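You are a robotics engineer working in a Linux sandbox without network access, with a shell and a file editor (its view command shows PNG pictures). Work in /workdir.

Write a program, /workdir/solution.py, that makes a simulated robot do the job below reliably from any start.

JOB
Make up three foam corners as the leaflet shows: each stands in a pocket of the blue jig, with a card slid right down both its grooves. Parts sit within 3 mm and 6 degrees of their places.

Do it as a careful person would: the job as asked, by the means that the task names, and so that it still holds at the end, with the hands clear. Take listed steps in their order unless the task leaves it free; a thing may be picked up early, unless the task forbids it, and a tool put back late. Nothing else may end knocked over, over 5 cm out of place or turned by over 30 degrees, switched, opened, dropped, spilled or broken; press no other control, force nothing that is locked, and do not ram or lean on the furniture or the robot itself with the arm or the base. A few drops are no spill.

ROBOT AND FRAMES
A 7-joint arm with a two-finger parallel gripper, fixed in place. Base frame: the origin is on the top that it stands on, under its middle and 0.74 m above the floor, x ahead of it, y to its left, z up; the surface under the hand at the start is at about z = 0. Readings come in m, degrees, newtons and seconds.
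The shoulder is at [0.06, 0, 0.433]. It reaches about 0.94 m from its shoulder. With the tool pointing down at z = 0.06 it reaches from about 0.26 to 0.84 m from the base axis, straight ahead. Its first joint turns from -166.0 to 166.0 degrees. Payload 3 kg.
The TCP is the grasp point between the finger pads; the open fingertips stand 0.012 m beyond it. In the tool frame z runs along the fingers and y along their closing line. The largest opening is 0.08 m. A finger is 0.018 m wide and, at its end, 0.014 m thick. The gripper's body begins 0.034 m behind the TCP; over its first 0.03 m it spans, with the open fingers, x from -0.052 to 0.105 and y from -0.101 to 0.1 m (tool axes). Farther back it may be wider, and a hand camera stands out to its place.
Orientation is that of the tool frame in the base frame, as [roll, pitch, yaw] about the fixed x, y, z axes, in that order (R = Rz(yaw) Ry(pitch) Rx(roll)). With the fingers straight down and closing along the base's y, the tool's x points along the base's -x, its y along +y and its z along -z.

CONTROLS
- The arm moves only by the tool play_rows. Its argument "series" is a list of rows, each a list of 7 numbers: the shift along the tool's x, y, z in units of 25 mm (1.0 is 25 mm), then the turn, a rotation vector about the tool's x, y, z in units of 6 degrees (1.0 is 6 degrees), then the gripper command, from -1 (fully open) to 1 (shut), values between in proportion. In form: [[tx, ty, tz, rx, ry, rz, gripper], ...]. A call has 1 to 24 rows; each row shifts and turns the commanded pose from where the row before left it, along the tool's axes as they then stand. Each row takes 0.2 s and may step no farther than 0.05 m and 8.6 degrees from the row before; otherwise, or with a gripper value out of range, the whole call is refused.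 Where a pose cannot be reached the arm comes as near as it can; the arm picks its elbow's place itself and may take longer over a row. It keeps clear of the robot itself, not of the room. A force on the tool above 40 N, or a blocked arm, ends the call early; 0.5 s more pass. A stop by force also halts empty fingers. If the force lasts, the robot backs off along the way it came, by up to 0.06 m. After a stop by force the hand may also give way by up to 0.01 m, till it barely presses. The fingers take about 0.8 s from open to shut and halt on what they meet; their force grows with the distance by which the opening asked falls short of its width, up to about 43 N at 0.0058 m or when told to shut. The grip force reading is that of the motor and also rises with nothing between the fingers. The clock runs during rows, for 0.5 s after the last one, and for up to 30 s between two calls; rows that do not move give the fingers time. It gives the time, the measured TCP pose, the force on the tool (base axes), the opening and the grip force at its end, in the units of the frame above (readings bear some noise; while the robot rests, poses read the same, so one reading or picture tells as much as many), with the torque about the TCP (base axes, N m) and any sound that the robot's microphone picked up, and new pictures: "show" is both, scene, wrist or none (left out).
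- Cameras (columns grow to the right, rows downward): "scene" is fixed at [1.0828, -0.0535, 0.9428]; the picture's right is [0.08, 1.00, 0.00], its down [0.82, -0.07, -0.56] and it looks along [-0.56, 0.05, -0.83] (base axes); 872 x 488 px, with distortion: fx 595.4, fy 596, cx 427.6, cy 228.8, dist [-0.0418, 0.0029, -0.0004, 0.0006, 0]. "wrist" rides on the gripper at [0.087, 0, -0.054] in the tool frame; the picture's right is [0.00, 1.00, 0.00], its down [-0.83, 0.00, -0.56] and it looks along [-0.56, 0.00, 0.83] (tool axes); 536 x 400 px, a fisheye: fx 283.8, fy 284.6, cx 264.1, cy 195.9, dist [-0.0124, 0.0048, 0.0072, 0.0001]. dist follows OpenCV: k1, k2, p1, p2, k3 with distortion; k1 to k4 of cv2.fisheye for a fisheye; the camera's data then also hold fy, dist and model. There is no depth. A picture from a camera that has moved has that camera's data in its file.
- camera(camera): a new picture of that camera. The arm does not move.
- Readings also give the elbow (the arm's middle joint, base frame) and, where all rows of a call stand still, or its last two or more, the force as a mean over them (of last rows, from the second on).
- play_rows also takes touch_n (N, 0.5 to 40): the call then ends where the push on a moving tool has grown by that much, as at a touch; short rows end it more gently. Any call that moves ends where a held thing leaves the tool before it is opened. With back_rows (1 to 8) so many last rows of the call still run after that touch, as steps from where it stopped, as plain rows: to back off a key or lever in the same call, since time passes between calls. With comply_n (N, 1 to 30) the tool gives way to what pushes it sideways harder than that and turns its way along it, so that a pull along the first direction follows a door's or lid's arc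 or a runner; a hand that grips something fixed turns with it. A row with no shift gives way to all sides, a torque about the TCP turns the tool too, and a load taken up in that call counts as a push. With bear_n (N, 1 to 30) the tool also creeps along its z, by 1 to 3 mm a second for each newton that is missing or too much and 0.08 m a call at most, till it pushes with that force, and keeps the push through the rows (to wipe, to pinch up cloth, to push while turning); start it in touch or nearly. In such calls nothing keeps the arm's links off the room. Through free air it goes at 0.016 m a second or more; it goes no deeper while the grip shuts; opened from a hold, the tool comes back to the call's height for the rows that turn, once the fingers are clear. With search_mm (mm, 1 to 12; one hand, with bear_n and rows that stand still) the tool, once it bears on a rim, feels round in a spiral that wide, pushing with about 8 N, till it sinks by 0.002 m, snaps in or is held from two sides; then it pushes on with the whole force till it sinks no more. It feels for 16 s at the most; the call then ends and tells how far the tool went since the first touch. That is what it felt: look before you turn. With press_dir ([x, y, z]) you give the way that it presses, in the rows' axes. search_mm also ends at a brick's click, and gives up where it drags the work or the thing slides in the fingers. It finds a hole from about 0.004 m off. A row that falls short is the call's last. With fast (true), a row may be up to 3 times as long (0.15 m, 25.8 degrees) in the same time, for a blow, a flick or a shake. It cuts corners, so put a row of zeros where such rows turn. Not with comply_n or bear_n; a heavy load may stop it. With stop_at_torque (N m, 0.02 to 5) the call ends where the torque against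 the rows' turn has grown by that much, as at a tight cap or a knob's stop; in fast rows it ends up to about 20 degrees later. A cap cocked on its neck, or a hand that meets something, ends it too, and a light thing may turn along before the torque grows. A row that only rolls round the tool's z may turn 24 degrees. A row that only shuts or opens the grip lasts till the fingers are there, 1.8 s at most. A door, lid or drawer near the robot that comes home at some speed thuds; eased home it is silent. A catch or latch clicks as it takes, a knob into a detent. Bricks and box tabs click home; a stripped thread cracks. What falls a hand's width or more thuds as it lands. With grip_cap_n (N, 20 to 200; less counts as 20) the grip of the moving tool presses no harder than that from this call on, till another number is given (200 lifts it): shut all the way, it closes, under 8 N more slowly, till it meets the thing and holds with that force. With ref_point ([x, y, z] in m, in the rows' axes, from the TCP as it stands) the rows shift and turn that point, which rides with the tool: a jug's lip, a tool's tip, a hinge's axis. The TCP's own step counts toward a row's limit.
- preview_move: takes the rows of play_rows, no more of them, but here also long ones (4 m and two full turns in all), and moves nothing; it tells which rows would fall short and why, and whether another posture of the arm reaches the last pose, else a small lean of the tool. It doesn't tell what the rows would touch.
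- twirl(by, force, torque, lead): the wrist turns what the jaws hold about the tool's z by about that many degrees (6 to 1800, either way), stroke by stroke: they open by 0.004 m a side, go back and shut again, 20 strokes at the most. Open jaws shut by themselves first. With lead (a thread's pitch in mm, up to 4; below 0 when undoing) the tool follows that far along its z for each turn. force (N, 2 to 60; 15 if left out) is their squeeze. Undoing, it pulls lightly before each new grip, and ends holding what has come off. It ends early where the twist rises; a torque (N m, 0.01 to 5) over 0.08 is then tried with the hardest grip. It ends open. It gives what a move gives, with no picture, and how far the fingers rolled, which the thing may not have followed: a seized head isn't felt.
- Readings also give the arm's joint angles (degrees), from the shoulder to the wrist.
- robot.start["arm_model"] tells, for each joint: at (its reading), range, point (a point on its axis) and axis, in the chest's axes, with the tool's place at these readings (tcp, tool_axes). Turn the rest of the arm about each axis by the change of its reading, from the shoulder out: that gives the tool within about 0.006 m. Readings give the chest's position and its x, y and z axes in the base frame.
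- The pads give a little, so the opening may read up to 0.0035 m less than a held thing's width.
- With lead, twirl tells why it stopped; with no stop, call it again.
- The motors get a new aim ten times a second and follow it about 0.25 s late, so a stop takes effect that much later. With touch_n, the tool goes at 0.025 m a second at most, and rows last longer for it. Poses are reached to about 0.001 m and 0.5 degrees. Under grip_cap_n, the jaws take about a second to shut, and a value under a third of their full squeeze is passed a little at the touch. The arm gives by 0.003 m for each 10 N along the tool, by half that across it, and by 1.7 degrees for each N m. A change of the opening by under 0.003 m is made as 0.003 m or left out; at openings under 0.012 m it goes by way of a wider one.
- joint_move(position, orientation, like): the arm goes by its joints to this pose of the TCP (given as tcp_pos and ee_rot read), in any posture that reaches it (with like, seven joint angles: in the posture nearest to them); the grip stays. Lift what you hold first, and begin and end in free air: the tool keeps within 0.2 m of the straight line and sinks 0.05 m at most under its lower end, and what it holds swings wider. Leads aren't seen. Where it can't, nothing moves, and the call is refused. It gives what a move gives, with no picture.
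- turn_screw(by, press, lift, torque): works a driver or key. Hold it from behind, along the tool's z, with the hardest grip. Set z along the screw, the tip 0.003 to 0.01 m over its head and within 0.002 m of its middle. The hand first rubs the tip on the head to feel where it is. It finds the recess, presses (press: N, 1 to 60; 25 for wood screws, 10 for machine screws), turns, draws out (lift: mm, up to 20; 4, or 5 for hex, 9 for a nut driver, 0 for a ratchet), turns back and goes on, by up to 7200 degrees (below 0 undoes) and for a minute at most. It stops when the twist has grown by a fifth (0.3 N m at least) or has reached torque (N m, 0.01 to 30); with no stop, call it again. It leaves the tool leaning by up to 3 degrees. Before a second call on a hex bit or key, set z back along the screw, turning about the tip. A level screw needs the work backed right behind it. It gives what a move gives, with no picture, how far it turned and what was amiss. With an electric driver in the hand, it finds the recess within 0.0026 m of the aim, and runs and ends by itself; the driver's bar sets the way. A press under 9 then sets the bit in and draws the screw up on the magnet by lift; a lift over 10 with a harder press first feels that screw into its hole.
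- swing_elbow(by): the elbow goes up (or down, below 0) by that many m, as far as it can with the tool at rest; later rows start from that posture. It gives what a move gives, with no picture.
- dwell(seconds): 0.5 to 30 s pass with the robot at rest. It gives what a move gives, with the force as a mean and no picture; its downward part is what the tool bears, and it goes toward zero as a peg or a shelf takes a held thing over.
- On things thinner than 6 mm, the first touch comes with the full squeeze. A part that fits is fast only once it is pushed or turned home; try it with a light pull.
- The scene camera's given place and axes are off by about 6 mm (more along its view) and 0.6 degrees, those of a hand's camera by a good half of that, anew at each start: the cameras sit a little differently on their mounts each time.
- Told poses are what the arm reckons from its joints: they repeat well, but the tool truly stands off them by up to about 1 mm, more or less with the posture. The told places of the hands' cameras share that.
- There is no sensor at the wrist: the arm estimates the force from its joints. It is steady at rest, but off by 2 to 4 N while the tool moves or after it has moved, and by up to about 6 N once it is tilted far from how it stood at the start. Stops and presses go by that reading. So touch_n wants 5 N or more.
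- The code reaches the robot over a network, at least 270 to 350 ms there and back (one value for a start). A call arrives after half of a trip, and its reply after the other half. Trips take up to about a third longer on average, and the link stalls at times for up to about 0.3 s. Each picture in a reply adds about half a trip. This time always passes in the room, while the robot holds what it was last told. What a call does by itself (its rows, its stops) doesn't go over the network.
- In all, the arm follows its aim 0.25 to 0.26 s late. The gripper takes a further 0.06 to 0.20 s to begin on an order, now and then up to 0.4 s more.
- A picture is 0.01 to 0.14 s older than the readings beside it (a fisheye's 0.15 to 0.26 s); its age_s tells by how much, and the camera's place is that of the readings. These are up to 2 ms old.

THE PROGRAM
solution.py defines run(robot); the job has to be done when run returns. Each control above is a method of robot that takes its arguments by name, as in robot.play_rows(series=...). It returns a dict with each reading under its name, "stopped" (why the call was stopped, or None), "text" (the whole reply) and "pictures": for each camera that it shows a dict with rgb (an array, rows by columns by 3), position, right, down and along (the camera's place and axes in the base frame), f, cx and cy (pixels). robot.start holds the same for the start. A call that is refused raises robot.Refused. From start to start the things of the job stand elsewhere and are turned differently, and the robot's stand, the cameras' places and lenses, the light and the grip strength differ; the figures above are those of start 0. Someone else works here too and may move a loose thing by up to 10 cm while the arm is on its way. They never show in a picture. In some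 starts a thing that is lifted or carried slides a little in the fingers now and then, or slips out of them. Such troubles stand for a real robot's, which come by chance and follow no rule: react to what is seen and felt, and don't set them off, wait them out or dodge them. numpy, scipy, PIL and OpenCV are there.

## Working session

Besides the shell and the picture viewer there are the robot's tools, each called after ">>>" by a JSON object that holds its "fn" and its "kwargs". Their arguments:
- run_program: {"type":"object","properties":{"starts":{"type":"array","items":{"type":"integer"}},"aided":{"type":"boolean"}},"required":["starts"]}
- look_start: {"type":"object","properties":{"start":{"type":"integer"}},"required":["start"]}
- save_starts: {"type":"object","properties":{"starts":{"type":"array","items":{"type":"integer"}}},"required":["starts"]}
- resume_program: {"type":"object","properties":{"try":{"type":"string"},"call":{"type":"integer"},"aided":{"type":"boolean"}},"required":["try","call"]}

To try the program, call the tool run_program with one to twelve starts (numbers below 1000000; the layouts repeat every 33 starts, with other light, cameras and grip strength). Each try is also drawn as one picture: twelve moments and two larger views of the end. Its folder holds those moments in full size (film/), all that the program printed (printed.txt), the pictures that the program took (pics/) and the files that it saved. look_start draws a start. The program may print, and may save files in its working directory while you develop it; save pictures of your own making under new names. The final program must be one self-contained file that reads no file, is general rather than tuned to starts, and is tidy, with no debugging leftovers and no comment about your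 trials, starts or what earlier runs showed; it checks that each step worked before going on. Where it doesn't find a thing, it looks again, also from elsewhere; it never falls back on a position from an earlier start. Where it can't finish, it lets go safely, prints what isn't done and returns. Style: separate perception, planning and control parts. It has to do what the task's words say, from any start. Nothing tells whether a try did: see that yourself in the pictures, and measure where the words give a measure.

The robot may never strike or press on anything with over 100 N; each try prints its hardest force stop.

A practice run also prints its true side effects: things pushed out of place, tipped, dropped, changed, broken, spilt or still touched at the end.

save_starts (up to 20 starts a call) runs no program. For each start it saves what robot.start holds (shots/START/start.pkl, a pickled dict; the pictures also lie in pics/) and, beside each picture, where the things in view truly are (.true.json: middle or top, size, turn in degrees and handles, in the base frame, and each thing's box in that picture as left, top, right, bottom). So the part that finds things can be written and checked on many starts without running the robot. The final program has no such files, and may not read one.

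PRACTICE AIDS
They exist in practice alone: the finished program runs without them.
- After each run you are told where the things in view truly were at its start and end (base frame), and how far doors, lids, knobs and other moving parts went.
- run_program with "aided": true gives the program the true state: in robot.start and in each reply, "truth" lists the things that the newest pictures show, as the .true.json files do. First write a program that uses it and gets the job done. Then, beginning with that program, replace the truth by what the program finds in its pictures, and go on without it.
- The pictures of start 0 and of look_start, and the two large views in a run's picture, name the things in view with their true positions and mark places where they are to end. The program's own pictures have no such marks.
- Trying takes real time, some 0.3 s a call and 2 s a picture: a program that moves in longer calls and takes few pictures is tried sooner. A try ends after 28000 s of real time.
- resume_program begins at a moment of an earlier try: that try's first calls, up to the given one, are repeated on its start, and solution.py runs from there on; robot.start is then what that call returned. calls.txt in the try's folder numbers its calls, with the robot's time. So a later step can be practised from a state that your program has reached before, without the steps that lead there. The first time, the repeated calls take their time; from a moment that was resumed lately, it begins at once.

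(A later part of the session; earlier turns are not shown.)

```bash
cd /workdir; cat src/f_scout.py; cat dev/debug.py; cat dev/inject.py
```

```text
# ======================================================================================
# Keeping track of the things
# ======================================================================================

STRAY_VIEW_HEIGHT = {CARD: 0.21, FOAM: 0.27}
PLACE_TOLERANCE, TURN_TOLERANCE, HEIGHT_TOLERANCE = 2.0 * MM, 3.5, 2.5 * MM


def around(pose, radius):
    return pose[:2, 3] + np.array([[-radius], [radius]])


def levelled(pose):
    return level_pose(*pose[:2, 3], 0, yaw_of(pose))


class World:
    """What is known of where the things are."""

    def __init__(self):
        self.jig = self.stand = self.stand_home = self.edge = None
        self.obstacles, self.loose, self.vacated, self.strays, self.seated, self.faced = [], [], [], [], {}, set()
        self.lost_at = {FOAM: [], CARD: []}
        self.stocked = set(range(len(SLOTS)))

    def things(self, *but):
        """The known things as (shape, pose), without those at the given poses."""
        things = [(JIG, self.jig), (STAND, self.stand)]
        things += [(FOAM, pose) for pose in [*self.loose, *self.seated.values()]]
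        things += [(CARD, self.seated[pocket] @ GROOVES[groove]) for pocket, groove in self.faced]
        things += self.strays + self.obstacles
        things += [] if self.stand is None else cards_in(self.stand, self.stocked)
        return [(solid, pose) for solid, pose in things if pose is not None and all(pose is not b for b in but)]

    def apart_from_stand(self):
        return [thing for thing in self.things(self.stand) if thing[0] is not CARD]

    def jig_load(self):
        return [(FOAM, POCKETS[pocket]) for pocket in self.seated]

    def empty_slots(self):
        return set(range(len(SLOTS))) - self.stocked

    def astray(self, solid):
        """How many cards or corners are neither in the jig nor ready to be picked up."""
        if solid is CARD:
            return len(SLOTS) - len(self.stocked) - len(self.faced)
        return len(POCKETS) - len(self.loose) - len(self.seated)

    def lying(self, solid):
        return [pose for other, pose in self.strays if other is solid]

    def missing(self, solid):
        return self.astray(solid) > len(self.lying(solid))

    def note(self, solid, pose):
        """Remember where a card or corner lies that is in neither the jig nor the stand."""
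        if solid is FOAM and tilt_of(pose) < STANDING:
            self.loose.append(pose)
        else:
            self.strays.append((solid, pose))
            self.lost_at[solid].append(pose)

    def forget(self, pose):
        self.loose = [other for other in self.loose if other is not pose]
        self.strays = [stray for stray in self.strays if stray[1] is not pose]

    def lose(self, solid, pose, shift=0.0):
        """Note that a card or corner isn't where it was taken to be, and has to be looked for round there."""
        self.forget(pose)
        self.lost_at[solid].append(shifted(pose, shift))

    def places_to_search(self, solid):
        """Places that lie well apart: where such a thing was lost, the latest first, and then the landmarks."""
        places = []
        for place in [*self.lost_at[solid][::-1], self.stand, *self.seated.values(), *self.landmarks()]:
            if all(np.linalg.norm((place - other)[:2, 3]) > 0.12 for other in places):
                places.append(place)
        return places

    def faced_at(self, pocket):
        return {pair for pair in self.faced if pair[0] == pocket}

    def seat(self, pocket):
        return self.jig @ POCKETS[pocket]

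    def landmarks(self):
        return [pose for pose in (self.jig, self.stand, *self.loose, *self.vacated) if pose is not None]


class Scout:
    """Moves the hand's camera about to find the things, and notes them in the world."""

    def __init__(self, arm, reach, eyes, world):
        self.arm, self.reach, self.eyes, self.world = arm, reach, eyes, world

    def look_at(self, pose, swing=0, height=SEARCH_HEIGHT, slope=60):
        """A view of a place, along the line from the robot turned by the swing."""
        heading = self.reach.bearing(pose[:3, 3]) + swing
        tool = viewpoint(self.reach, self.eyes.mount, pose[:3, 3], heading, height, slope)
        if height < SEARCH_HEIGHT and gap(whole_hand(tool, self.arm.opening), self.world.obstacles) < 0:
            return self.look_at(pose, swing, SEARCH_HEIGHT, slope)
        self.arm.travel(tool, height)
        return self.eyes.wrist()

    def overviews(self):
        """Views of the whole table from both cameras, with the arm at one place after another."""
        known = self.world.landmarks() or [self.arm.tool]
        middle = np.mean([self.reach.bearing(pose[:3, 3]) for pose in known])
        for bearing, radius in ((0, 0.6), (35, 0.45), (-35, 0.65), (0, 0.8)):
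            place = make_pose(self.reach.shoulder * [1, 1, 0] + turn(UP, middle + bearing)[:, 0] * radius)
            yield self.look_at(place, height=0.42)
            yield self.eyes.scene()

    def seek(self, find, hints, name):
        """Look at each hint, then at whatever the views from elsewhere suggest, till the thing shows clearly."""
        suggested = (pose for view in self.overviews() for pose, merit in find(view, WORKSPACE)[:2] if merit > POSSIBLE)
        tried = []
        for hint in itertools.chain(hints, suggested):
            looks = sum(apart(hint, other)[0] < 0.05 for other in tried)
            if looks < 3 and self.reach.radius(hint) < 1.0:
                tried.append(hint)
                view = self.look_at(hint, (0, 70, -70)[looks])
                clear = [pose for pose, merit in find(view, around(hint, 0.25))
                         if merit > (LIKELY if looks == 2 else SURE)]
                if clear:
                    return clear, view
        raise Trouble(f"{name} is nowhere to be seen")

    def survey(self):
        """Find the jig, learn from it how the hand's camera sits, and find the stand and the corners."""
        first = self.eyes.scene()
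        self.arm.move(at_height(self.arm.aim, max(self.arm.aim[2, 3], SEARCH_HEIGHT)))
        (rough, *_), view = self.seek(self.jigs, [pose for pose, _ in self.jigs(first, WORKSPACE)[:1]], "the jig")
        self.mark_leaflet(itertools.chain([first, view], self.overviews()), rough)
        views, sightings = [], []
        for swing, height in ((-60, 0.26), (20, 0.19), (100, 0.26), (170, 0.19), (-20, 0.26), (60, 0.19)):
            if len(views) < 4:
                axes = turn(UP, self.reach.bearing(rough[:3, 3]) + swing) @ HAND_DOWN
                self.arm.travel(self.reach.kept_out(make_pose([*rough[:2, 3], height], axes)))
                view = self.eyes.wrist()
                for jig, merit in self.jigs(view, around(rough, 0.25))[:1]:
                    if merit > SURE and all(apart(jig, other)[0] < 0.025 for other in sightings[-1:]):
                        views, sightings = views + [view], sightings + [jig]
                    elif merit > SURE:
                        views, sightings, rough = [view], [jig], jig
        if len(views) < 3:
            raise Trouble("the jig doesn't show from enough sides")
        self.world.jig = self.eyes.calibrate(views, sightings)
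        self.world.loose = [pose for pose, merit in self.corners(first, WORKSPACE) if merit > SURE][:len(POCKETS)]
        view = self.find_stand([pose for pose, merit in self.stands(first, WORKSPACE)[:1] if merit > POSSIBLE])
        self.world.stand_home = self.world.stand
        away = away_from_robot(self.reach, self.world.stand)
        self.find_edge(view, make_pose(self.world.stand[:3, 3], np.c_[np.cross(away, UP), away, UP]))

    def mark_leaflet(self, views, jig):
        """Note the leaflet as an obstacle, from the first view that shows it."""
        for view in views:
            leaflet, merit = find_leaflet(view, jig)
            if merit > SURE:
                self.world.obstacles[:] = [(LEAFLET_BERTH, leaflet)]
                return

    def find_edge(self, view, start):
        """Find the table's edge along the y of a pose on the table."""
        for swing in (0, 60, -60, None):
            edge = table_edge(view, start, self.world.things())
            if edge is not None:
                self.world.edge = edge
                return
            if swing is not None:
                view = self.look_at(start @ make_pose((0, 0.15, 0)), swing)
        raise Trouble("the table's edge doesn't show")

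    def jigs(self, view, area):
        return find_things(view, JIGS, area, tries=6 if area is WORKSPACE else 2, load=self.world.jig_load())

    def stands(self, view, area):
        return find_things(view, STANDS, area, self.world.apart_from_stand(), load=cards_in(np.eye(4), self.world.stocked))

    def corners(self, view, area):
        return find_things(view, FOAMS, area, self.world.things(*self.world.loose), 16 if area is WORKSPACE else 10)

    def find_stand(self, hints):
        """Find the stand, turned so that its slots keep their numbers; gives the view that shows it."""
        found, view = self.seek(self.stands, hints, "the card stand")
        before, stand = self.world.stand, levelled(found[0])
        if before is not None and apart(before, stand)[1] > 90:
            stand = stand @ level_pose(0, 0, 0, 180)
        self.world.stand = stand
        return view

    def find_jig(self):
        """Find the jig anew, and let the corners in it follow."""
        world = self.world
        jig = levelled(self.seek(self.jigs, [world.jig], "the jig")[0][0])
        world.seated = {pocket: jig @ inverse(world.jig) @ foam for pocket, foam in world.seated.items()}
        world.jig = jig

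    def standing_corners(self):
        """Find loose corners that stand upright; gives those just seen, the nearest first."""
        world = self.world
        try:
            found, _ = self.seek(self.corners, sorted(world.loose, key=self.reach.radius), "a loose corner")
        except Trouble:
            for foam in world.loose:
                world.lose(FOAM, foam)
            return []
        unseen = [pose for pose in world.loose if all(apart(pose, other)[0] > 0.12 for other in found)]
        world.loose = (found + unseen)[:len(POCKETS) - len(world.seated)]
        return sorted(found[:len(world.loose)], key=self.reach.radius)

    def find_corners(self):
        """Find loose corners one after another: one that was lost, those that stand, then any that lie elsewhere."""
        world = self.world
        for place in world.lost_at[FOAM][-1:]:
            if world.astray(FOAM) and (foam := self.find_astray(FOAM, place)) is not None:
                yield foam
        if world.loose or world.missing(FOAM):
            yield from self.standing_corners()
        for place in world.places_to_search(FOAM):
            likely = world.missing(FOAM) or any(apart(place, foam)[0] < 0.12 for foam in world.lying(FOAM))
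            if likely and (foam := self.find_astray(FOAM, place)) is not None:
                yield foam

    def review(self, views, place):
        """Check the stand and the loose corners near a place where something fell; forget corners that aren't there."""
        world = self.world
        if apart(place, world.stand)[0] < 0.2:
            sightings = (self.confirm(view, STAND, world.stand, doubts(4, 0.5, 0.1, 3)) for view in views)
            if (stand := next((pose for pose in sightings if pose is not None), None)) is None:
                self.find_stand([world.stand])
            else:
                world.stand = stand
        for foam in [foam for foam in world.loose if apart(place, foam)[0] < 0.2]:
            world.forget(foam)
            seen, merit, _ = fit_stray(views, FOAM, foam, world.things())
            if merit > LIKELY:
                world.note(FOAM, seen)

    def find_astray(self, solid, place):
        """Look round a place, from more and more sides, for a card or corner that has gone astray; None if none shows."""
        world, views = self.world, []
        place = level_pose(*transform(place, solid.middle)[:2], 0.02)
        world.strays = [stray for stray in world.strays if stray[0] is not solid or apart(stray[1], place)[0] > 0.25]
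        for swing in (0, 80, -80, 160, -130, 40):
            views.append(self.look_at(place, swing, STRAY_VIEW_HEIGHT[solid]))
            if len(views) == 3:
                self.review(views, place)
            if len(views) >= 3:
                pose, merit = find_stray(views, solid, around(place, 0.2), world.things())
                if merit > (CERTAIN if solid is FOAM else SURE):
                    break
                if merit > POSSIBLE:
                    place = level_pose(*transform(pose, solid.middle)[:2], 0.02)
        if merit < LIKELY:
            return None
        world.note(solid, pose)
        world.edge = world.edge.extended(views, pose, world.things())
        return pose

    def confirm(self, view, solid, pose, doubt, held=(), least=LIKELY):
        """The pose of a known thing as a view shows it; None if it isn't there."""
        others, guess = [*self.world.things(pose), *held], pose if solid is FOAM else levelled(pose)
        stages = [(doubt, slide_ranges(2 * doubt[0] / MM, 4)), (doubt * [3, 3, 1, 1, 1, 3], slide_ranges(24, 11, 2.2))]
        pose, merit = locate_by_stages(view, solid, guess, stages, CLEAR, others)
        return pose if merit > least else None

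    def inspect(self, pocket):
        """Look into a seated corner; gives its offset from its place and how far each card in it stands proud."""
        world = self.world
        foam = world.seated[pocket]
        facing = yaw_of(foam) + 135 - self.reach.bearing(foam[:3, 3])
        for aside in (0, 25, -25):
            view = self.look_at(shifted(foam, 0.05 * UP), facing + aside, TRAVEL_HEIGHT, 50)
            jig = self.confirm(view, JIG, world.jig, doubts(3, 1, 0.2, 1), least=POSSIBLE)
            if jig is None:
                self.find_jig()
                raise Trouble("the jig wasn't where it had been")
            world.jig, seat = jig, jig @ POCKETS[pocket]
            foam = world.seated[pocket] = seat @ levelled(inverse(seat) @ foam)
            seen = self.confirm(view, FOAM, foam, doubts(3, 0.2, 0.1, 3))
            if seen is None:
                continue
            offset = step_between(seat, seen)
            prouds = {groove: card_stands_proud(view, seen, groove) if groove_shows(view, seen, groove)
                      else 0.0 if (pocket, groove) in world.faced else None for groove in range(len(GROOVES))}
            faced = {(pocket, groove) for groove, proud in prouds.items()
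                     if proud is not None and (abs(proud) < HEIGHT_TOLERANCE or (pocket, groove) in world.faced)}
            if np.abs(offset[:2]).max() < 7 * MM and (faced == world.faced_at(pocket) or aside < 0):
                world.seated[pocket], world.faced = seen, world.faced - world.faced_at(pocket) | faced
                return offset, {groove: prouds[groove] for _, groove in faced}
        world.faced -= world.faced_at(pocket)
        world.lose(FOAM, world.seated.pop(pocket))
        raise Trouble("the corner doesn't stand in its pocket")


# ---- development tracing
import pickle as _pk, time as _tm, traceback as _tb, sys as _sys
np.set_printoptions(precision=1, suppress=True, linewidth=200)
import builtins as _bi
_TRACE = []; _SAID = []
def print(*a):
    line = ' '.join(str(x) for x in a); _TRACE.append(line)
    if line.startswith(('Setback', 'Not done', 'CRASH', 'Done')) and line not in _SAID[-2:] + [_SAID.append(line)]: _bi.print(_T['n'], line[:1500 if line.startswith('CRASH') else 110])
_LOG = []; _T = {'truth': None, 'n': 0, 'time': 0}
_NAMES = {id(JIG): 'corner jig', id(FOAM): 'grooved foam corner', id(STAND): 'card stand', id(CARD): 'kraft facing card'}
def _pp(p): return '(%.1f %.1f %.1f y%.1f t%.1f)' % (*(p[:3, 3] * 1e3), yaw_of(p), angle_between(p[:3, 2], UP))
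def _vs(solid, pose):
    ts = [t for t in (_T['truth'] or []) if t['name'] == _NAMES.get(id(solid))]
    if not ts: return ''
    c = transform(pose, solid.middle); t = min(ts, key=lambda t: np.linalg.norm(c - t['centre']))
    return ' err %s %.1f' % ((c - t['centre']) * 1e3, (yaw_of(pose) - t['yaw'] + 90) % 180 - 90)
class _Robot:
    def __init__(s, r): s.r = r; s.start = r.start; s.Refused = r.Refused
    def __getattr__(s, name):
        def call(**kw):
            rep = getattr(s.r, name)(**kw); _T['n'] += 1; _T['time'] = rep.get('time', _T['time'])
            if rep.get('truth'): _T['truth'] = rep['truth']
            f = _sys._getframe(1); who = []
            while f and len(who) < 4:
                if not f.f_code.co_name.startswith(('_', '<')): who.append(f.f_code.co_name)
                f = f.f_back
            if 'tcp_pos' in rep:
                extra = [l for l in rep['text'].split('\n') if not l.startswith(('time','tcp_pos','ee_rot','ft_f','torque','gripper_w','grasp_f','joint','elbow','chest','stopped','mean force'))]
                print('%d %.0fs %s n%d p%s r%s w%.1f F%s q%s %s %s' % (_T['n'], rep['time'], '<'.join(who[:3]), len(kw.get('series', [])), np.array(rep['tcp_pos']) * 1e3, rep['ee_rot'], rep['gripper_width'] * 1e3,
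                      rep['ft_force'], np.round(rep['joint angles']).astype(int), 'STOP ' + rep['stopped'][:150] if rep['stopped'] else '', ' | '.join(e[:120] for e in extra if e and 'pics/' not in e and 'picture' not in e)))
            else: print(_T['n'], name, rep['text'][:300])
            return rep
        return call
def _wrap_view(name):
    old = getattr(Eyes, name)
    def new(s):
        v = old(s); v.index = len(_LOG)
        _LOG.append(dict(cam=name, name=_sys._getframe(1).f_code.co_name, pic=s.arm.reply['pictures'][name], cast=v.cast, told=v.told, error=(inverse(v.told) @ v.pose) if v.calibrated else None, tool=v.tool, opening=s.arm.opening, truth=_T['truth'], call=_T['n'], fits=[]))
        print('   VIEW', v.index, name); return v
    setattr(Eyes, name, new)
_wrap_view('wrist'); _wrap_view('scene')
_locate, _find, _fhc, _cal, _pg = locate, find_things, fit_held_card, Eyes.calibrate, plan_grasp
_depth = [0]
def _keep(view, solid, pose, merit, guess=None, others=()):
    if hasattr(view, 'index'): _LOG[view.index]['fits'].append(dict(name=_NAMES.get(id(solid)), pose=pose, merit=merit, guess=guess, others=[(_NAMES.get(id(s)), p) for s, p in others]))
def locate(view, solid, guess, doubt, others=(), *a, **k):
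    pose, merit = _locate(view, solid, guess, doubt, others, *a, **k)
    if not _depth[0]:
        st = step_between(guess, pose); _keep(view, solid, pose, merit, guess, others)
        print('   locate', _NAMES.get(id(solid)), _pp(pose), 'merit %.2f' % merit, 'moved', st[:3] * 1e3, st[3:], _vs(solid, pose))
    return pose, merit
def find_things(view, kind, *a, **k):
    _depth[0] += 1; t = _tm.time(); out = _find(view, kind, *a, **k); _depth[0] -= 1
    for p, m in out[:4 if kind is FOAMS else 2]:
        if m > 0.3: print('   find', _NAMES.get(id(kind.solid)), _pp(p), 'merit %.2f' % m, _vs(kind.solid, p), '%.1fs' % (_tm.time() - t)); _keep(view, kind.solid, p, m)
    return out
def fit_held_card(view, card, *a, **k):
    out = _fhc(view, card, *a, **k)
    if out is None: print('   held card None', _vs(CARD, card)); _keep(view, CARD, card, 0, card)
    else: st = step_between(card, out); print('   held card moved', st[:3] * 1e3, st[3:], _vs(CARD, out)); _keep(view, CARD, out, 1, card)
    return out
def _calibrate(s, *a):
    jig = _cal(s, *a); st = step_between(np.eye(4), s.mount_error)
    print('   calibrated', st[:3] * 1e3, np.round(st[3:], 2).tolist(), _pp(jig), _vs(JIG, jig)); return jig
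Eyes.calibrate = _calibrate
def plan_grasp(reach, foam, *a, **k):
    out = _pg(reach, foam, *a, **k); print('   grasp', out and (out.wall, round(out.cost), out.skew, 'spare %.1f' % (reach.spare(foam @ out.tool) * 1e3))); return out
_insp = Scout.inspect
def _inspect(s, pocket):
    o, p = _insp(s, pocket); print('   OFFSET', pocket, o[:3] * 1e3, o[3:], {g: round(float(v) * 1e3) for g, v in p.items()}); return o, p
Scout.inspect = _inspect
_ins = Job.insist
def _insist(s, step, *a):
    def logged(*a):
        try: return step(*a)
        except Trouble as t:
            if 'left the tool' in str(t) or 'hold nothing' in str(t) or 'slipped' in str(t):
                at = s.arm.tool; print('Setback DROP', 'foam' if s.held is FOAM else 'card', (at[:3, 3] * 1e3).round())
            raise
    return _ins(s, logged, *a)
Job.insist = _insist
_fs = find_stray
def find_stray(views, solid, area, things):
    t = _tm.time(); card, merit = _fs(views, solid, area, things)
    odd = [(np.round(np.array(x['centre']) * 1e3).astype(int).tolist(), x['tilt']) for x in _T['truth'] or [] if x['name'] == _NAMES[id(solid)] and (x['tilt'] > 3 if solid is FOAM else 7 < x['tilt'] < 173)]
    if card is None: print('   stray None', len(views), odd)
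    else:
        for v in views[-3:]: _keep(v, solid, card, merit)
        _c = transform(card, solid.middle) * 1e3; _e = min([np.linalg.norm(_c - o[0]) for o in odd], default=-1)
        print('Done', 'card' if solid is CARD else 'foam', 'v%d/%d %.2f' % (len(views), views[-1].index, merit), _c.round(), 't%.0f n%.0f' % (tilt_of(card), np.degrees(np.arccos(abs(card[2, 1])))), '' if 0 <= _e < 4 else odd)
    return card, merit
_pn = plan_nudge
def plan_nudge(reach, card, futile, edge, things):
    t = _tm.time(); out = _pn(reach, card, futile, edge, things)
    _LOG[-1]['plan'] = (card, list(futile), dict(edge.__dict__), [(_NAMES.get(id(s)), p) for s, p in things])
    print('Done', out and '%s %s > %s' % ('drag' if out[2] else 'shove', (out[0][:3, 3] * 1e3).round(), (out[1][:2, 3] * 1e3).round()), '%.0fs' % (_tm.time() - t)); return out
_sc0 = Job.scoop_card
def _scoop(s, card, way, held):
    print('Done scoop lean %.0f slant %.0f' % (lean_of(way[-1]), angle_between(held[:3, 2], -UP))); return _sc0(s, card, way, held)
Job.scoop_card = _scoop
_run = run
def run(robot):
    try: _run(_Robot(robot))
    except Exception: print('CRASH', _tb.format_exc())
    _pk.dump(_LOG, open('log.pkl', 'wb')); open('trace.txt', 'w').write('\n'.join(_TRACE) + '\n')


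# ---- fault injection: let go of what is carried
import zlib as _zl
_INJ = dict(kind='card', which=(1, 3, 5), rows=(1, 34))
class _Faulty:
    def __init__(s, r):
        s.r = r; s.start = r.start; s.Refused = r.Refused; s.count = 0; s.left = None
        s.rng = np.random.default_rng(_zl.crc32(r.start['pictures']['scene']['rgb'].tobytes()))
    def __getattr__(s, name): return getattr(s.r, name)
    def arm_(s):
        s.count += 1
        if s.count in _INJ['which']: s.left = int(s.rng.integers(*_INJ['rows']))
    def play_rows(s, series, **kw):
        if s.left is not None and series[0][6] < 0.99: s.left = None
        if s.left is None or 'show' in kw or 'touch_n' in kw: return s.r.play_rows(series=series, **kw)
        if s.left >= len(series): s.left -= len(series); return s.r.play_rows(series=series, **kw)
        k = s.left; s.left = None
        g = 0.75 if _INJ['kind'] == 'card' else -0.4
        rows = [list(r) for r in series[:k]] + [list(r[:6]) + [g] for r in series[k:k + 3]]
        rows = rows[:21] + [[0] * 6 + [g]] * 3
        s.r.play_rows(series=rows, **kw)
        rep = dict(s.r.play_rows(series=[[0] * 6 + [1.0]] * 2)); rep['stopped'] = 'the held thing left the tool (injected)'
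        return rep
_F = [None]
_draw = Job.draw_card
def _draw2(s, slot):
    if _INJ['kind'] == 'card' and not _F[0].retrying: _F[0].arm_()
    _F[0].retrying = False
    _draw(s, slot)
Job.draw_card = _draw2
_rs = Job.restock
def _restock(s):
    n = len(s.world.stocked); _rs(s); _F[0].retrying = len(s.world.stocked) > n
    print('Done restock', _F[0].retrying)
Job.restock = _restock
_gc = Job.grip_corner
def _gc2(s, *a):
    out = _gc(s, *a)
    if _INJ['kind'] == 'foam': _F[0].arm_()
    return out
Job.grip_corner = _gc2
_run2 = run
def run(robot):
    _F[0] = _Faulty(robot); _F[0].retrying = False; _run2(_F[0])
```

```bash
cd /workdir; cat runs/048_start26/printed.txt | cut -c1-220 | head -90; cat dev/tr.sh
```

```text
47 Setback DROP card [166. 419. 178.]
47 Setback: the held thing left the tool (injected).
61 Done card v3/18 0.89 [166. 466.   2.] t90 n0 
61 Done drag [166. 466.  17.] > [ 91. 526.] 1s
79 Done card v3/21 0.86 [127. 496.   1.] t91 n1 
79 Done drag [127. 496.  16.] > [157. 526.] 1s
92 Done card v3/24 0.89 [133. 503.   1.] t89 n1 
92 Done drag [133. 503.  17.] > [111. 541.] 1s
107 Done card v3/27 0.82 [131. 509.   2.] t91 n2 
107 Done drag [131. 509.  17.] > [133. 542.] 2s
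120 Done card v3/30 0.89 [132. 513.   2.] t91 n1 
120 Done drag [132. 513.  17.] > [ 83. 542.] 2s
133 Done card v3/33 0.86 [123. 518.   1.] t90 n1 
133 Done drag [123. 518.  17.] > [133. 542.] 3s
146 Done card v3/36 0.87 [126. 523.   2.] t89 n1 
146 Done drag [126. 523.  17.] > [ 83. 542.] 3s
161 Done card v3/39 0.87 [115. 528.   2.] t91 n1 
161 Done drag [115. 528.  17.] > [108. 539.] 4s
177 Done card v3/42 0.87 [113. 532.   2.] t91 n2 
178 Done scoop lean 46 slant 0
198 Done restock True
281 Setback DROP card [269. 344. 225.]
281 Setback: the held thing left the tool (injected).
290 Done card v3/64 0.94 [268. 363.  25.] t82 n19 
290 Done shove [298. 327.  45.] > [298. 417.] 1s
302 Done card v3/67 0.89 [263. 371.  23.] t95 n17 
302 Done shove [243. 307.  29.] > [243. 397.] 1s
313 Done card v3/70 0.91 [265. 421.   9.] t90 n19 
313 Done drag [265. 421.  28.] > [ 83. 542.] 7s
339 Done restock False
391 Setback DROP card [248. 353. 225.]
391 Setback: the held thing left the tool (injected).
401 Done card v3/91 0.90 [220. 396.  12.] t91 n11 
401 Done shove [220. 460.  21.] > [220. 270.] 0s
414 Done card v3/94 0.73 [215. 390.   7.] t90 n6 
414 Done shove [225. 327.  15.] > [225. 467.] 1s
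429 Done card v3/97 0.84 [223. 510.   1.] t91 n1 
429 Done drag [223. 510.  17.] > [ 83. 542.] 7s
447 Done card v3/100 0.88 [214. 511.   2.] t90 n4 
447 Done drag [214. 511.  18.] > [ 83. 542.] 8s
461 Done card v3/103 0.91 [199. 514.   2.] t89 n4 
461 Done drag [199. 514.  18.] > [ 83. 542.] 8s
475 Done card v3/106 0.91 [188. 515.   2.] t92 n3 
475 Done drag [188. 515.  18.] > [ 83. 541.] 8s
491 Done card v3/109 0.92 [176. 517.   2.] t88 n3 
491 Done drag [176. 517.  18.] > [ 83. 541.] 8s
506 Done card v3/112 0.91 [164. 520.   2.] t88 n3 
506 Done drag [164. 520.  17.] > [ 83. 541.] 9s
521 Done card v3/115 0.89 [152. 521.   2.] t88 n2 
521 Done drag [152. 521.  18.] > [  8. 539.] 10s
538 Done card v3/118 0.86 [ 43. 533.   2.] t91 n2 
539 Done scoop lean 46 slant 0
559 Done restock True
616 Done card v3/135 0.36 [229. 415.  40.] t40 n72 [([265, 424, 1], 90)]
620 Done card v4/136 0.89 [264. 423.   2.] t92 n3 
620 Done drag [264. 423.  18.] > [264. 528.] 10s
636 Done card v3/139 0.91 [262. 485.   2.] t90 n2 
636 Done drag [262. 485.  17.] > [258. 542.] 11s
651 Done card v3/142 0.90 [258. 495.   2.] t90 n2 
651 Done drag [258. 495.  17.] > [258. 542.] 13s
664 Done card v3/145 0.89 [257. 500.   1.] t90 n2 
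664 Done drag [257. 500.  17.] > [208. 542.] 12s
677 Done card v3/148 0.90 [250. 504.   2.] t90 n3 
677 Done drag [250. 504.  17.] > [258. 542.] 12s
691 Done card v3/151 0.88 [249. 510.   2.] t90 n3 
691 Done drag [249. 510.  17.] > [258. 541.] 14s
705 Done card v3/154 0.89 [250. 514.   2.] t90 n3 
705 Done drag [250. 514.  17.] > [208. 542.] 12s
719 Done card v3/157 0.89 [243. 516.   2.] t90 n4 
719 Done drag [243. 516.  18.] > [233. 541.] 15s
733 Done card v3/160 0.89 [241. 520.   2.] t90 n4 
733 Done drag [241. 520.  17.] > [283. 542.] 14s
746 Done card v3/163 0.89 [248. 526.   2.] t90 n3 
746 Done drag [248. 526.  17.] > [258. 542.] 14s
755 Done restock False
788 Done card v3/170 0.89 [250. 530.   1.] t90 n3 
788 Done drag [250. 530.  17.] > [258. 542.] 21s
804 Done card v3/173 0.90 [250. 532.   2.] t89 n3 
804 Done drag [250. 532.  17.] > [208. 542.] 23s
817 Done card v3/176 0.92 [244. 532.   2.] t90 n3 
817 Done drag [244. 532.  17.] > [158. 542.] 16s
830 Done card v3/179 0.92 [235. 531.   2.] t90 n4 
830 Done drag [235. 531.  18.] > [233. 542.] 16s
844 Done card v3/182 0.91 [235. 534.   1.] t89 n3 
844 Done drag [247. 518.  17.] > [271. 531.] 17s
859 Done card v3/185 0.91 [243. 539.   2.] t89 n2 
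860 Done scoop lean 51 slant 0
880 Done restock True
926 Done: three corners are made up.
#!/bin/bash
# tr.sh run_start from_call to_call
f=/workdir/runs/$(printf %03d ${1%_*})_start${1#*_}/trace.txt
awk -v a=$2 -v b=$3 '/^[0-9]+ /{n=$1} n>=a && n<=b' $f | grep -v -E "picture<|preview_move" | sed -E 's/grooved foam corner/foam/; s/<insist//; s/<run//; s/  +/ /g' | cut -c1-${4:-190}
```

```bash
cd /workdir; dev/tr.sh 48_26 429 540 | grep -E "drag|feel|back_up" | cut -c1-200
```

```text
Done drag [223. 510. 17.] > [ 83. 542.] 7s
430 1074s open<press_and_drag<retrieve_card n2 p[153.8 535.7 209.6] r[-179.9, -4.1, 173.8] w45.6 F[0.2, -0.3, -1.8] q[ 70 20 9 128 1 32 84] 
431 1080s move<travel<press_and_drag n24 p[217.7 512.1 191.1] r[179.9, 0.5, -14.0] w45.6 F[-0.6, -0.5, -0.5] q[ 36 27 34 129 -28 32 -74] 
432 1082s move<travel<press_and_drag n8 p[222.4 510.6 24.3] r[180.0, 0.1, -0.1] w45.6 F[-0.8, 0.2, -1.4] q[ 49 50 18 118 -46 19 -75] 
433 1085s feel<press_and_drag<retrieve_card n6 p[223.7 511.2 14.2] r[-179.9, 0.0, -0.1] w45.6 F[0.2, -1.1, 0.4] q[ 50 52 17 117 -46 18 -75] STOP stopped in row 6: the force on the tool chang
434 1086s feel<press_and_drag<retrieve_card n1 p[222.8 510.5 17.2] r[-179.9, 0.0, -0.1] w45.6 F[-0.9, 0.3, -2.9] q[ 49 51 17 117 -46 18 -75] 
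435 1087s feel<press_and_drag<retrieve_card n4 p[222.7 510.4 14.1] r[-179.9, 0.0, -0.1] w45.6 F[-1.2, -0.4, 0.2] q[ 50 52 17 117 -46 18 -75] STOP stopped in row 4: the force on the tool chan
436 1093s drag<press_and_drag<retrieve_card n24 p[136.8 529.9 12.5] r[-180.0, -0.1, -15.4] w45.6 F[1.8, 0.7, -1.6] q[ 62 51 14 117 -42 17 -52] 
437 1096s drag<press_and_drag<retrieve_card n14 p[ 84.1 541.4 12.5] r[-179.9, 0.1, -24.8] w45.6 F[1.8, -0.6, 1.0] q[ 69 51 14 116 -39 17 -40] 
438 1098s move<back_up<press_and_drag n3 p[ 84.2 541.1 32.4] r[-179.8, 0.1, -24.9] w45.6 F[-1.6, 0.4, -1.7] q[ 68 48 15 118 -39 18 -40] 
Done drag [214. 511. 18.] > [ 83. 542.] 8s
448 1132s move<travel<press_and_drag n24 p[213.3 511. 190.3] r[-179.8, 0.1, -0.8] w45.6 F[-2.0, 0.5, -2.2] q[ 56 22 16 130 -12 28 -97] 
449 1134s move<travel<press_and_drag n6 p[214.8 511.2 25.7] r[-179.9, 0.2, -1.1] w45.6 F[-2.5, -1.5, -0.3] q[ 64 47 6 121 -19 13 -92] 
450 1136s feel<press_and_drag<retrieve_card n6 p[213.4 511.3 13.6] r[179.9, -0.2, -1.0] w45.6 F[-1.7, 0.8, -0.7] q[ 65 49 5 120 -20 12 -91] STOP stopped in row 6: the force on the tool chang
451 1137s feel<press_and_drag<retrieve_card n1 p[213.4 510.9 16.3] r[179.8, -0.2, -1.1] w45.6 F[-2.1, 1.6, -2.5] q[ 65 48 5 120 -20 12 -91] 
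452 1139s feel<press_and_drag<retrieve_card n3 p[213.9 510.7 13.6] r[179.9, -0.2, -1.1] w45.6 F[-1.9, 0.3, -1.1] q[ 65 49 5 120 -20 12 -91] STOP stopped in row 3: the force on the tool chang
453 1145s drag<press_and_drag<retrieve_card n24 p[129.9 531.3 12. ] r[179.9, 0.2, -16.5] w45.6 F[-0.7, -0.2, -0.6] q[ 77 49 4 120 -13 12 -71] 
454 1148s drag<press_and_drag<retrieve_card n12 p[ 83.4 541.2 12.4] r[179.9, 0.3, -24.9] w45.6 F[0.5, -1.0, -1.7] q[ 83 49 3 119 -9 12 -61] 
455 1149s move<back_up<press_and_drag n3 p[ 84.6 541.2 32.6] r[179.9, 0.3, -24.8] w45.6 F[-0.1, -0.7, -3.9] q[ 82 46 4 121 -10 14 -61] 
Done drag [199. 514. 18.] > [ 83. 542.] 8s
462 1180s move<travel<press_and_drag n24 p[199.3 514.2 189.7] r[-179.9, 0.1, -3.1] w45.6 F[-2.1, 0.6, -1.0] q[ 64 22 10 131 -8 28 -96] 
463 1182s move<travel<press_and_drag n6 p[198.7 513.8 25.5] r[-180.0, 0.2, -3.3] w45.6 F[-2.2, 0.5, -2.8] q[ 69 46 4 122 -13 12 -92] 
464 1184s feel<press_and_drag<retrieve_card n6 p[199.1 513.7 13.7] r[-180.0, 0.2, -3.4] w45.6 F[-0.8, 0.2, 0.2] q[ 69 48 4 121 -13 11 -92] STOP stopped in row 6: the force on the tool change
465 1185s feel<press_and_drag<retrieve_card n1 p[199. 513.8 16.2] r[-179.9, 0.2, -3.4] w45.6 F[-1.2, 0.2, -1.1] q[ 69 48 4 121 -13 12 -92] 
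466 1186s feel<press_and_drag<retrieve_card n3 p[199.1 514.2 13.7] r[179.9, 0.0, -3.8] w45.6 F[-1.0, -0.9, 0.1] q[ 69 48 4 120 -13 12 -91] STOP stopped in row 3: the force on the tool change
467 1192s drag<press_and_drag<retrieve_card n24 p[114.2 534.4 12. ] r[179.9, -0.1, -19.4] w45.6 F[2.0, 0.9, 0.3] q[ 82 49 2 120 -6 12 -72] 
468 1194s drag<press_and_drag<retrieve_card n8 p[ 83. 541.3 12. ] r[179.9, 0.1, -25.1] w45.6 F[0.3, -0.4, -2.0] q[ 86 49 1 119 -4 12 -65] 
469 1196s move<back_up<press_and_drag n3 p[ 83.3 541.3 31.7] r[180.0, 0.1, -25.2] w45.6 F[0.2, 0.2, -2.3] q[ 86 46 1 121 -4 13 -64] 
Done drag [188. 515. 18.] > [ 83. 541.] 8s
476 1227s move<travel<press_and_drag n24 p[188.2 515.3 189.7] r[-179.9, 0.0, -5.2] w45.6 F[-1.3, -1.3, -2.3] q[ 71 21 4 131 -3 28 -96] 
477 1229s move<travel<press_and_drag n6 p[187.4 515.8 26.3] r[180.0, 0.1, -5.3] w45.6 F[-1.2, 0.7, -0.8] q[ 73 46 2 122 -6 12 -94] 
478 1231s feel<press_and_drag<retrieve_card n6 p[187.8 516.2 13.5] r[180.0, 0.1, -5.3] w45.6 F[0.6, -0.4, -2.1] q[ 73 48 2 121 -6 11 -94] STOP stopped in row 6: the force on the tool changed
479 1232s feel<press_and_drag<retrieve_card n1 p[188. 515.4 16.1] r[-179.9, 0.1, -5.3] w45.6 F[0.0, -0.4, -2.3] q[ 73 48 2 121 -6 11 -94] 
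480 1234s feel<press_and_drag<retrieve_card n3 p[188. 516.1 13.8] r[180.0, 0.1, -5.3] w45.6 F[-1.6, -0.2, -1.3] q[ 73 48 2 121 -6 11 -94] STOP stopped in row 3: the force on the tool changed
481 1240s drag<press_and_drag<retrieve_card n24 p[102.9 536.3 12.1] r[179.8, -0.2, -21.1] w45.6 F[-0.8, 0.6, -1.3] q[ 86 49 0 119 0 12 -74] 
482 1241s drag<press_and_drag<retrieve_card n5 p[ 83.4 541. 12.1] r[180.0, 0.2, -24.8] w45.6 F[-0.5, -0.1, -3.6] q[ 88 49 0 119 2 12 -69] 
483 1243s move<back_up<press_and_drag n3 p[ 83.4 540.6 32. ] r[180.0, 0.2, -24.8] w45.6 F[-0.9, -0.3, -3.4] q[ 88 46 0 121 2 13 -69] 
Done drag [176. 517. 18.] > [ 83. 541.] 8s
492 1276s move<travel<press_and_drag n24 p[175.4 517.3 189.6] r[-180.0, -0.2, -7.6] w45.6 F[-1.7, -0.8, -2.7] q[ 77 21 0 131 -1 28 -94] 
493 1278s move<travel<press_and_drag n5 p[175.7 518.1 26.2] r[-180.0, -0.1, -7.7] w45.6 F[-0.5, 0.1, 0.3] q[ 78 46 -1 122 2 12 -96] 
494 1280s feel<press_and_drag<retrieve_card n6 p[175.7 518.6 13.4] r[-180.0, -0.1, -7.7] w45.9 F[-1.7, 0.5, 0.1] q[ 78 48 0 121 1 11 -96] STOP stopped in row 6: the force on the tool changed
495 1281s feel<press_and_drag<retrieve_card n1 p[176.1 518. 16.6] r[-180.0, -0.1, -7.7] w45.6 F[-2.0, 0.7, -0.5] q[ 78 48 0 121 1 11 -96] 
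496 1283s feel<press_and_drag<retrieve_card n3 p[176. 517.3 13.5] r[-180.0, -0.1, -7.7] w45.6 F[0.2, -0.8, -0.5] q[ 78 48 0 121 1 11 -96] STOP stopped in row 3: the force on the tool changed
497 1288s drag<press_and_drag<retrieve_card n24 p[ 90.4 539.9 12. ] r[179.9, 0.0, -23.5] w45.6 F[1.2, -0.3, -1.4] q[ 90 49 -2 119 8 12 -75] 
498 1290s drag<press_and_drag<retrieve_card n2 p[ 83.8 541.7 11.9] r[179.9, 0.0, -24.9] w45.6 F[1.4, -1.6, -1.5] q[ 91 49 -2 118 8 12 -74] 
499 1291s move<back_up<press_and_drag n2 p[ 83.5 541.5 32.5] r[-180.0, 0.1, -25.4] w45.6 F[-1.1, 0.1, -2.7] q[ 91 46 -2 120 8 14 -73] 
Done drag [164. 520. 17.] > [ 83. 541.] 9s
507 1325s move<travel<press_and_drag n24 p[164.4 520.2 189.6] r[-179.8, 0.2, -9.2] w45.6 F[-2.1, 0.9, -1.4] q[ 66 22 12 131 -9 28 -86] 
508 1327s move<travel<press_and_drag n5 p[164.1 519.6 25.3] r[-179.8, -0.1, -9.3] w45.6 F[-1.7, -0.3, -0.6] q[ 73 46 4 122 -14 12 -81] 
509 1329s feel<press_and_drag<retrieve_card n6 p[164.3 520.5 13.6] r[-179.8, 0.0, -9.3] w45.6 F[-1.3, 0.6, 0.7] q[ 73 48 4 121 -15 11 -81] STOP stopped in row 6: the force on the tool change
510 1330s feel<press_and_drag<retrieve_card n1 p[164. 520.1 16.2] r[-179.8, -0.1, -9.3] w45.6 F[-2.3, 0.6, -1.2] q[ 73 48 4 121 -15 11 -81] 
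511 1331s feel<press_and_drag<retrieve_card n3 p[164.1 520.5 13.5] r[179.9, 0.1, -8.9] w45.6 F[0.0, -0.7, 0.3] q[ 72 48 4 121 -15 11 -81] STOP stopped in row 3: the force on the tool changed
512 1333s drag<press_and_drag<retrieve_card n23 p[159.1 521.7 13.7] r[179.8, 0.1, -10.1] w45.6 F[-0.3, -0.3, -0.7] q[ 73 48 4 121 -14 12 -80] STOP stopped in row 5: the force on the tool pas
513 1338s drag<press_and_drag<retrieve_card n22 p[ 83.2 540.8 12.2] r[179.9, 0.0, -25.1] w45.6 F[0.6, -0.8, -1.5] q[ 84 49 2 119 -8 12 -62] stops so far: 1, the hardest at 40 N
514 1340s move<back_up<press_and_drag n3 p[ 83.6 541.2 32.4] r[180.0, 0.0, -25.1] w45.6 F[-1.0, 1.2, -1.3] q[ 84 46 3 121 -8 14 -62] stops so far: 1, the hardest at 40 N
Done drag [152. 521. 18.] > [ 8. 539.] 10s
522 1370s open<press_and_drag<retrieve_card n2 p[ 22.7 532.5 210.1] r[-180.0, -4.3, -172.3] w7.5 F[-0.2, -0.1, -0.4] q[106 19 -12 130 16 32 74] stops so far: 1, the hardest at 40 N
523 1375s move<travel<press_and_drag n24 p[111.3 524.1 196.1] r[179.6, 1.4, -1.5] w7.5 F[-1.5, -1.0, -1.3] q[ 73 20 11 132 -5 29 -91] stops so far: 1, the hardest at 40 N
524 1380s move<travel<press_and_drag n17 p[151.4 521.9 25.5] r[-179.9, -0.1, 76.5] w7.5 F[-1.0, 0.1, -1.9] q[ 67 47 9 121 -29 14 -155] stops so far: 1, the hardest at 40 N
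525 1382s feel<press_and_drag<retrieve_card n6 p[151.3 520.7 13.6] r[180.0, -0.1, 76.4] w7.5 F[-2.3, -0.7, 1.0] q[ 67 49 8 120 -30 13 -154] STOP stopped in row 6: the force on the tool chang
526 1383s feel<press_and_drag<retrieve_card n1 p[151.3 520.2 16.2] r[180.0, -0.1, 76.4] w7.5 F[-1.3, -0.3, -0.6] q[ 67 49 9 120 -30 13 -154] stops so far: 1, the hardest at 40 N
527 1384s feel<press_and_drag<retrieve_card n3 p[152.2 521.2 13.9] r[180.0, -0.1, 76.5] w7.5 F[-1.8, -0.1, -0.3] q[ 67 49 9 120 -30 13 -154] STOP stopped in row 3: the force on the tool chan
528 1390s drag<press_and_drag<retrieve_card n24 p[ 66.2 532.1 13.3] r[179.7, -0.1, 75.9] w7.8 F[2.2, -0.6, 2.1] q[ 77 49 8 119 -30 13 -144] stops so far: 1, the hardest at 40 N
529 1394s drag<press_and_drag<retrieve_card n15 p[ 7.3 538.5 13.2] r[179.6, -0.1, 76.0] w7.8 F[2.9, -1.3, 4.6] q[ 83 50 8 118 -29 14 -139] stops so far: 1, the hardest at 40 N
530 1395s move<back_up<press_and_drag n3 p[ 8. 537.7 31.8] r[179.8, -0.1, 76.0] w7.5 F[-1.0, -0.7, -2.7] q[ 82 47 10 120 -28 16 -140] stops so far: 1, the hardest at 40 N
```

```bash
cd /workdir; cat dev/exp11.py dev/rd.py; grep -n "class Edge" -A62 src/*.py | cut -d- -f3- | cut -c1-150
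```

```text
class _R(Reach):
    def __init__(s): s.__dict__.update(_RD)
def run(robot):
    arm = Arm(robot, _R(), [])
    arm.asked_opening = 0.008
    def card():
        arm._play([arm.aim], show='scene')
        c = min((t for t in arm.reply['truth'] if 'card' in t['name'] and 'stand' not in t['name']), key=lambda t: t['centre'][2])
        return np.array(c['centre']) * 1e3, c['yaw']
    home = arm.aim.copy()
    for opening, mode, amount in [(8, 'bear', 8), (8, 'bear', 4), (8, 'pos', 1.0), (8, 'pos', 2.0), (0, 'pos', 1.0), (30, 'pos', 1.0), (30, 'bear', 5)]:
        arm.open(opening * MM)
        for way in ((0, 1), (0, -1), (1, 0), (-1, 0)):
            arm.move(at_height(arm.aim, 0.02))
            arm.feel(at_height(arm.aim, 0.005), 3 * MM)
            z0 = arm.tool[2, 3]
            goal = shifted(arm.aim, np.r_[way, 0] * 0.035)
            if mode == 'bear':
                stop = arm._play([arm.aim] * 2 + arm.reach.path(arm.aim, goal, 4 * MM), bear_n=amount)
            else:
                arm._play([at_height(arm.aim, z0 - amount * MM)] * 2); f0 = arm.reply['ft_force']
                stop = arm._play(arm.reach.path(arm.aim, at_height(goal, arm.aim[2, 3]), 4 * MM))
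            print(opening, mode, amount, way, 'z0 %.1f' % (z0 * 1e3), np.round(arm.tool[:3, 3] * 1e3, 1), arm.reply['ft_force'], (stop or '')[:20])
            if stop and way == (0, 1) and opening == 8 and amount == 8: print(arm.reply['text'][:900])
            arm.aim = arm.tool
        arm.move(at_height(arm.aim, 0.02))
        c = card(); print('   card', c)
        arm.move(make_pose([*(c[0][:2] * MM), 0.02], home[:3, :3]))

_RD = {k: np.array(v) for k, v in {'shoulder': [0.059899999999999995, 0.0002, 0.4331], 'upper_arm': 0.3266193043896824, 'forearm': 0.392731282176503, 'stretch': 0.7193505865661853, 'least_bend': -20.87416876171544, 'hand_length': 0.20705076, 'wrist_offset': 0.08800865175323613, 'roll_range': [-119.0, 209.0]}.items()}
src/c_find.py:181:class Edge:
    """A straight stretch of the table's edge: a pose on it whose y points off the table, and its span along x.

    The outline goes round all of the table that has been seen with it.
    """

    def __init__(self, points, guess, outline):
        self.points, self.outline = in_line(points, guess, 5 * MM), outline
        along, across, _ = transform(inverse(guess), self.points).T
        slope, offset = siegelslopes(across, along)
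        self.pose = guess @ level_pose(0, offset, 0, np.degrees(np.arctan(slope)))
        self.span = along.min(), along.max()

    def along(self, pose):
        return transform(inverse(self.pose), pose[:3, 3])[0]

    def inside(self, pose):
        """How far a place lies within the edge."""
        return -transform(inverse(self.pose), pose[:3, 3])[1]

    def margin(self, pose):
        """How far a place lies within all the table's edges, as far as they are known."""
        return min(self.inside(pose), depth_within(self.outline, pose[:3, 3]))

    def extended(self, views, place, others):
        """The edge as far as it also shows in some views of a place."""
        start = self.pose @ make_pose((self.along(place), -0.1, 0))
        return Edge(np.vstack([self.points, *(rim_points(view, start, others) for view in views)]), self.pose,
                    np.vstack([self.outline, *map(table_outline, views)]))


def table_edge(view, start, others):
    """The table's edge that runs about along the x of a pose on the table; None if it doesn't show."""
    points = rim_points(view, start, others)
    guesses = [level_pose(*point, yaw_of(start) + yaw) for point in points for yaw in range(-24, 25)]
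    guess = max(guesses, key=lambda pose: len(in_line(points, pose, 2 * MM)), default=start)
    return Edge(points, guess, table_outline(view)) if len(in_line(points, guess, 2 * MM)) >= 12 else None


def locate_by_stages(view, solid, guess, stages, clear, others=(), pivot=np.eye(4)):
    """Locate a thing in ever wider searches, each (doubt, ranges), till it shows clearly."""
    best = guess, 0.0
    for stage, (doubt, ranges) in enumerate(stages):
        pose, merit = locate(view, solid, guess, doubt, others, ranges, pivot)
        if stage == 0 or merit > max(best[1] + 0.05, LIKELY):
            best = pose, merit
        if best[1] > clear:
            break
    return best


def fit_held_corner(view, foam):
    """A held corner's pose, wherever it has slid or swung between the pads; None if it doesn't show."""
    stages = [(doubts(slide / 2, slide / 2, max(swing, skew) / 4, 2 + skew / 6),
               {0: (slide * MM, step * MM), 2: (slide * MM, step * MM), 3: (skew, step), 4: (swing, step)})
              for slide, swing, skew, step in ((10, 12, 0, 1.5), (22, 40, 0, 2.5), (21, 15, 21, 3), (24, 100, 0, 4))]
    pose, merit = locate_by_stages(view, FOAM, foam, stages, SURE, pivot=inverse(foam) @ view.tool)
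    return pose if merit > LIKELY else None


def strip_along(view, start, end, before):
    """The picture, free of its tint, on a strip from before one point to another: half a pixel a sample."""
    first, last = view.project(np.array([start, end]))
```

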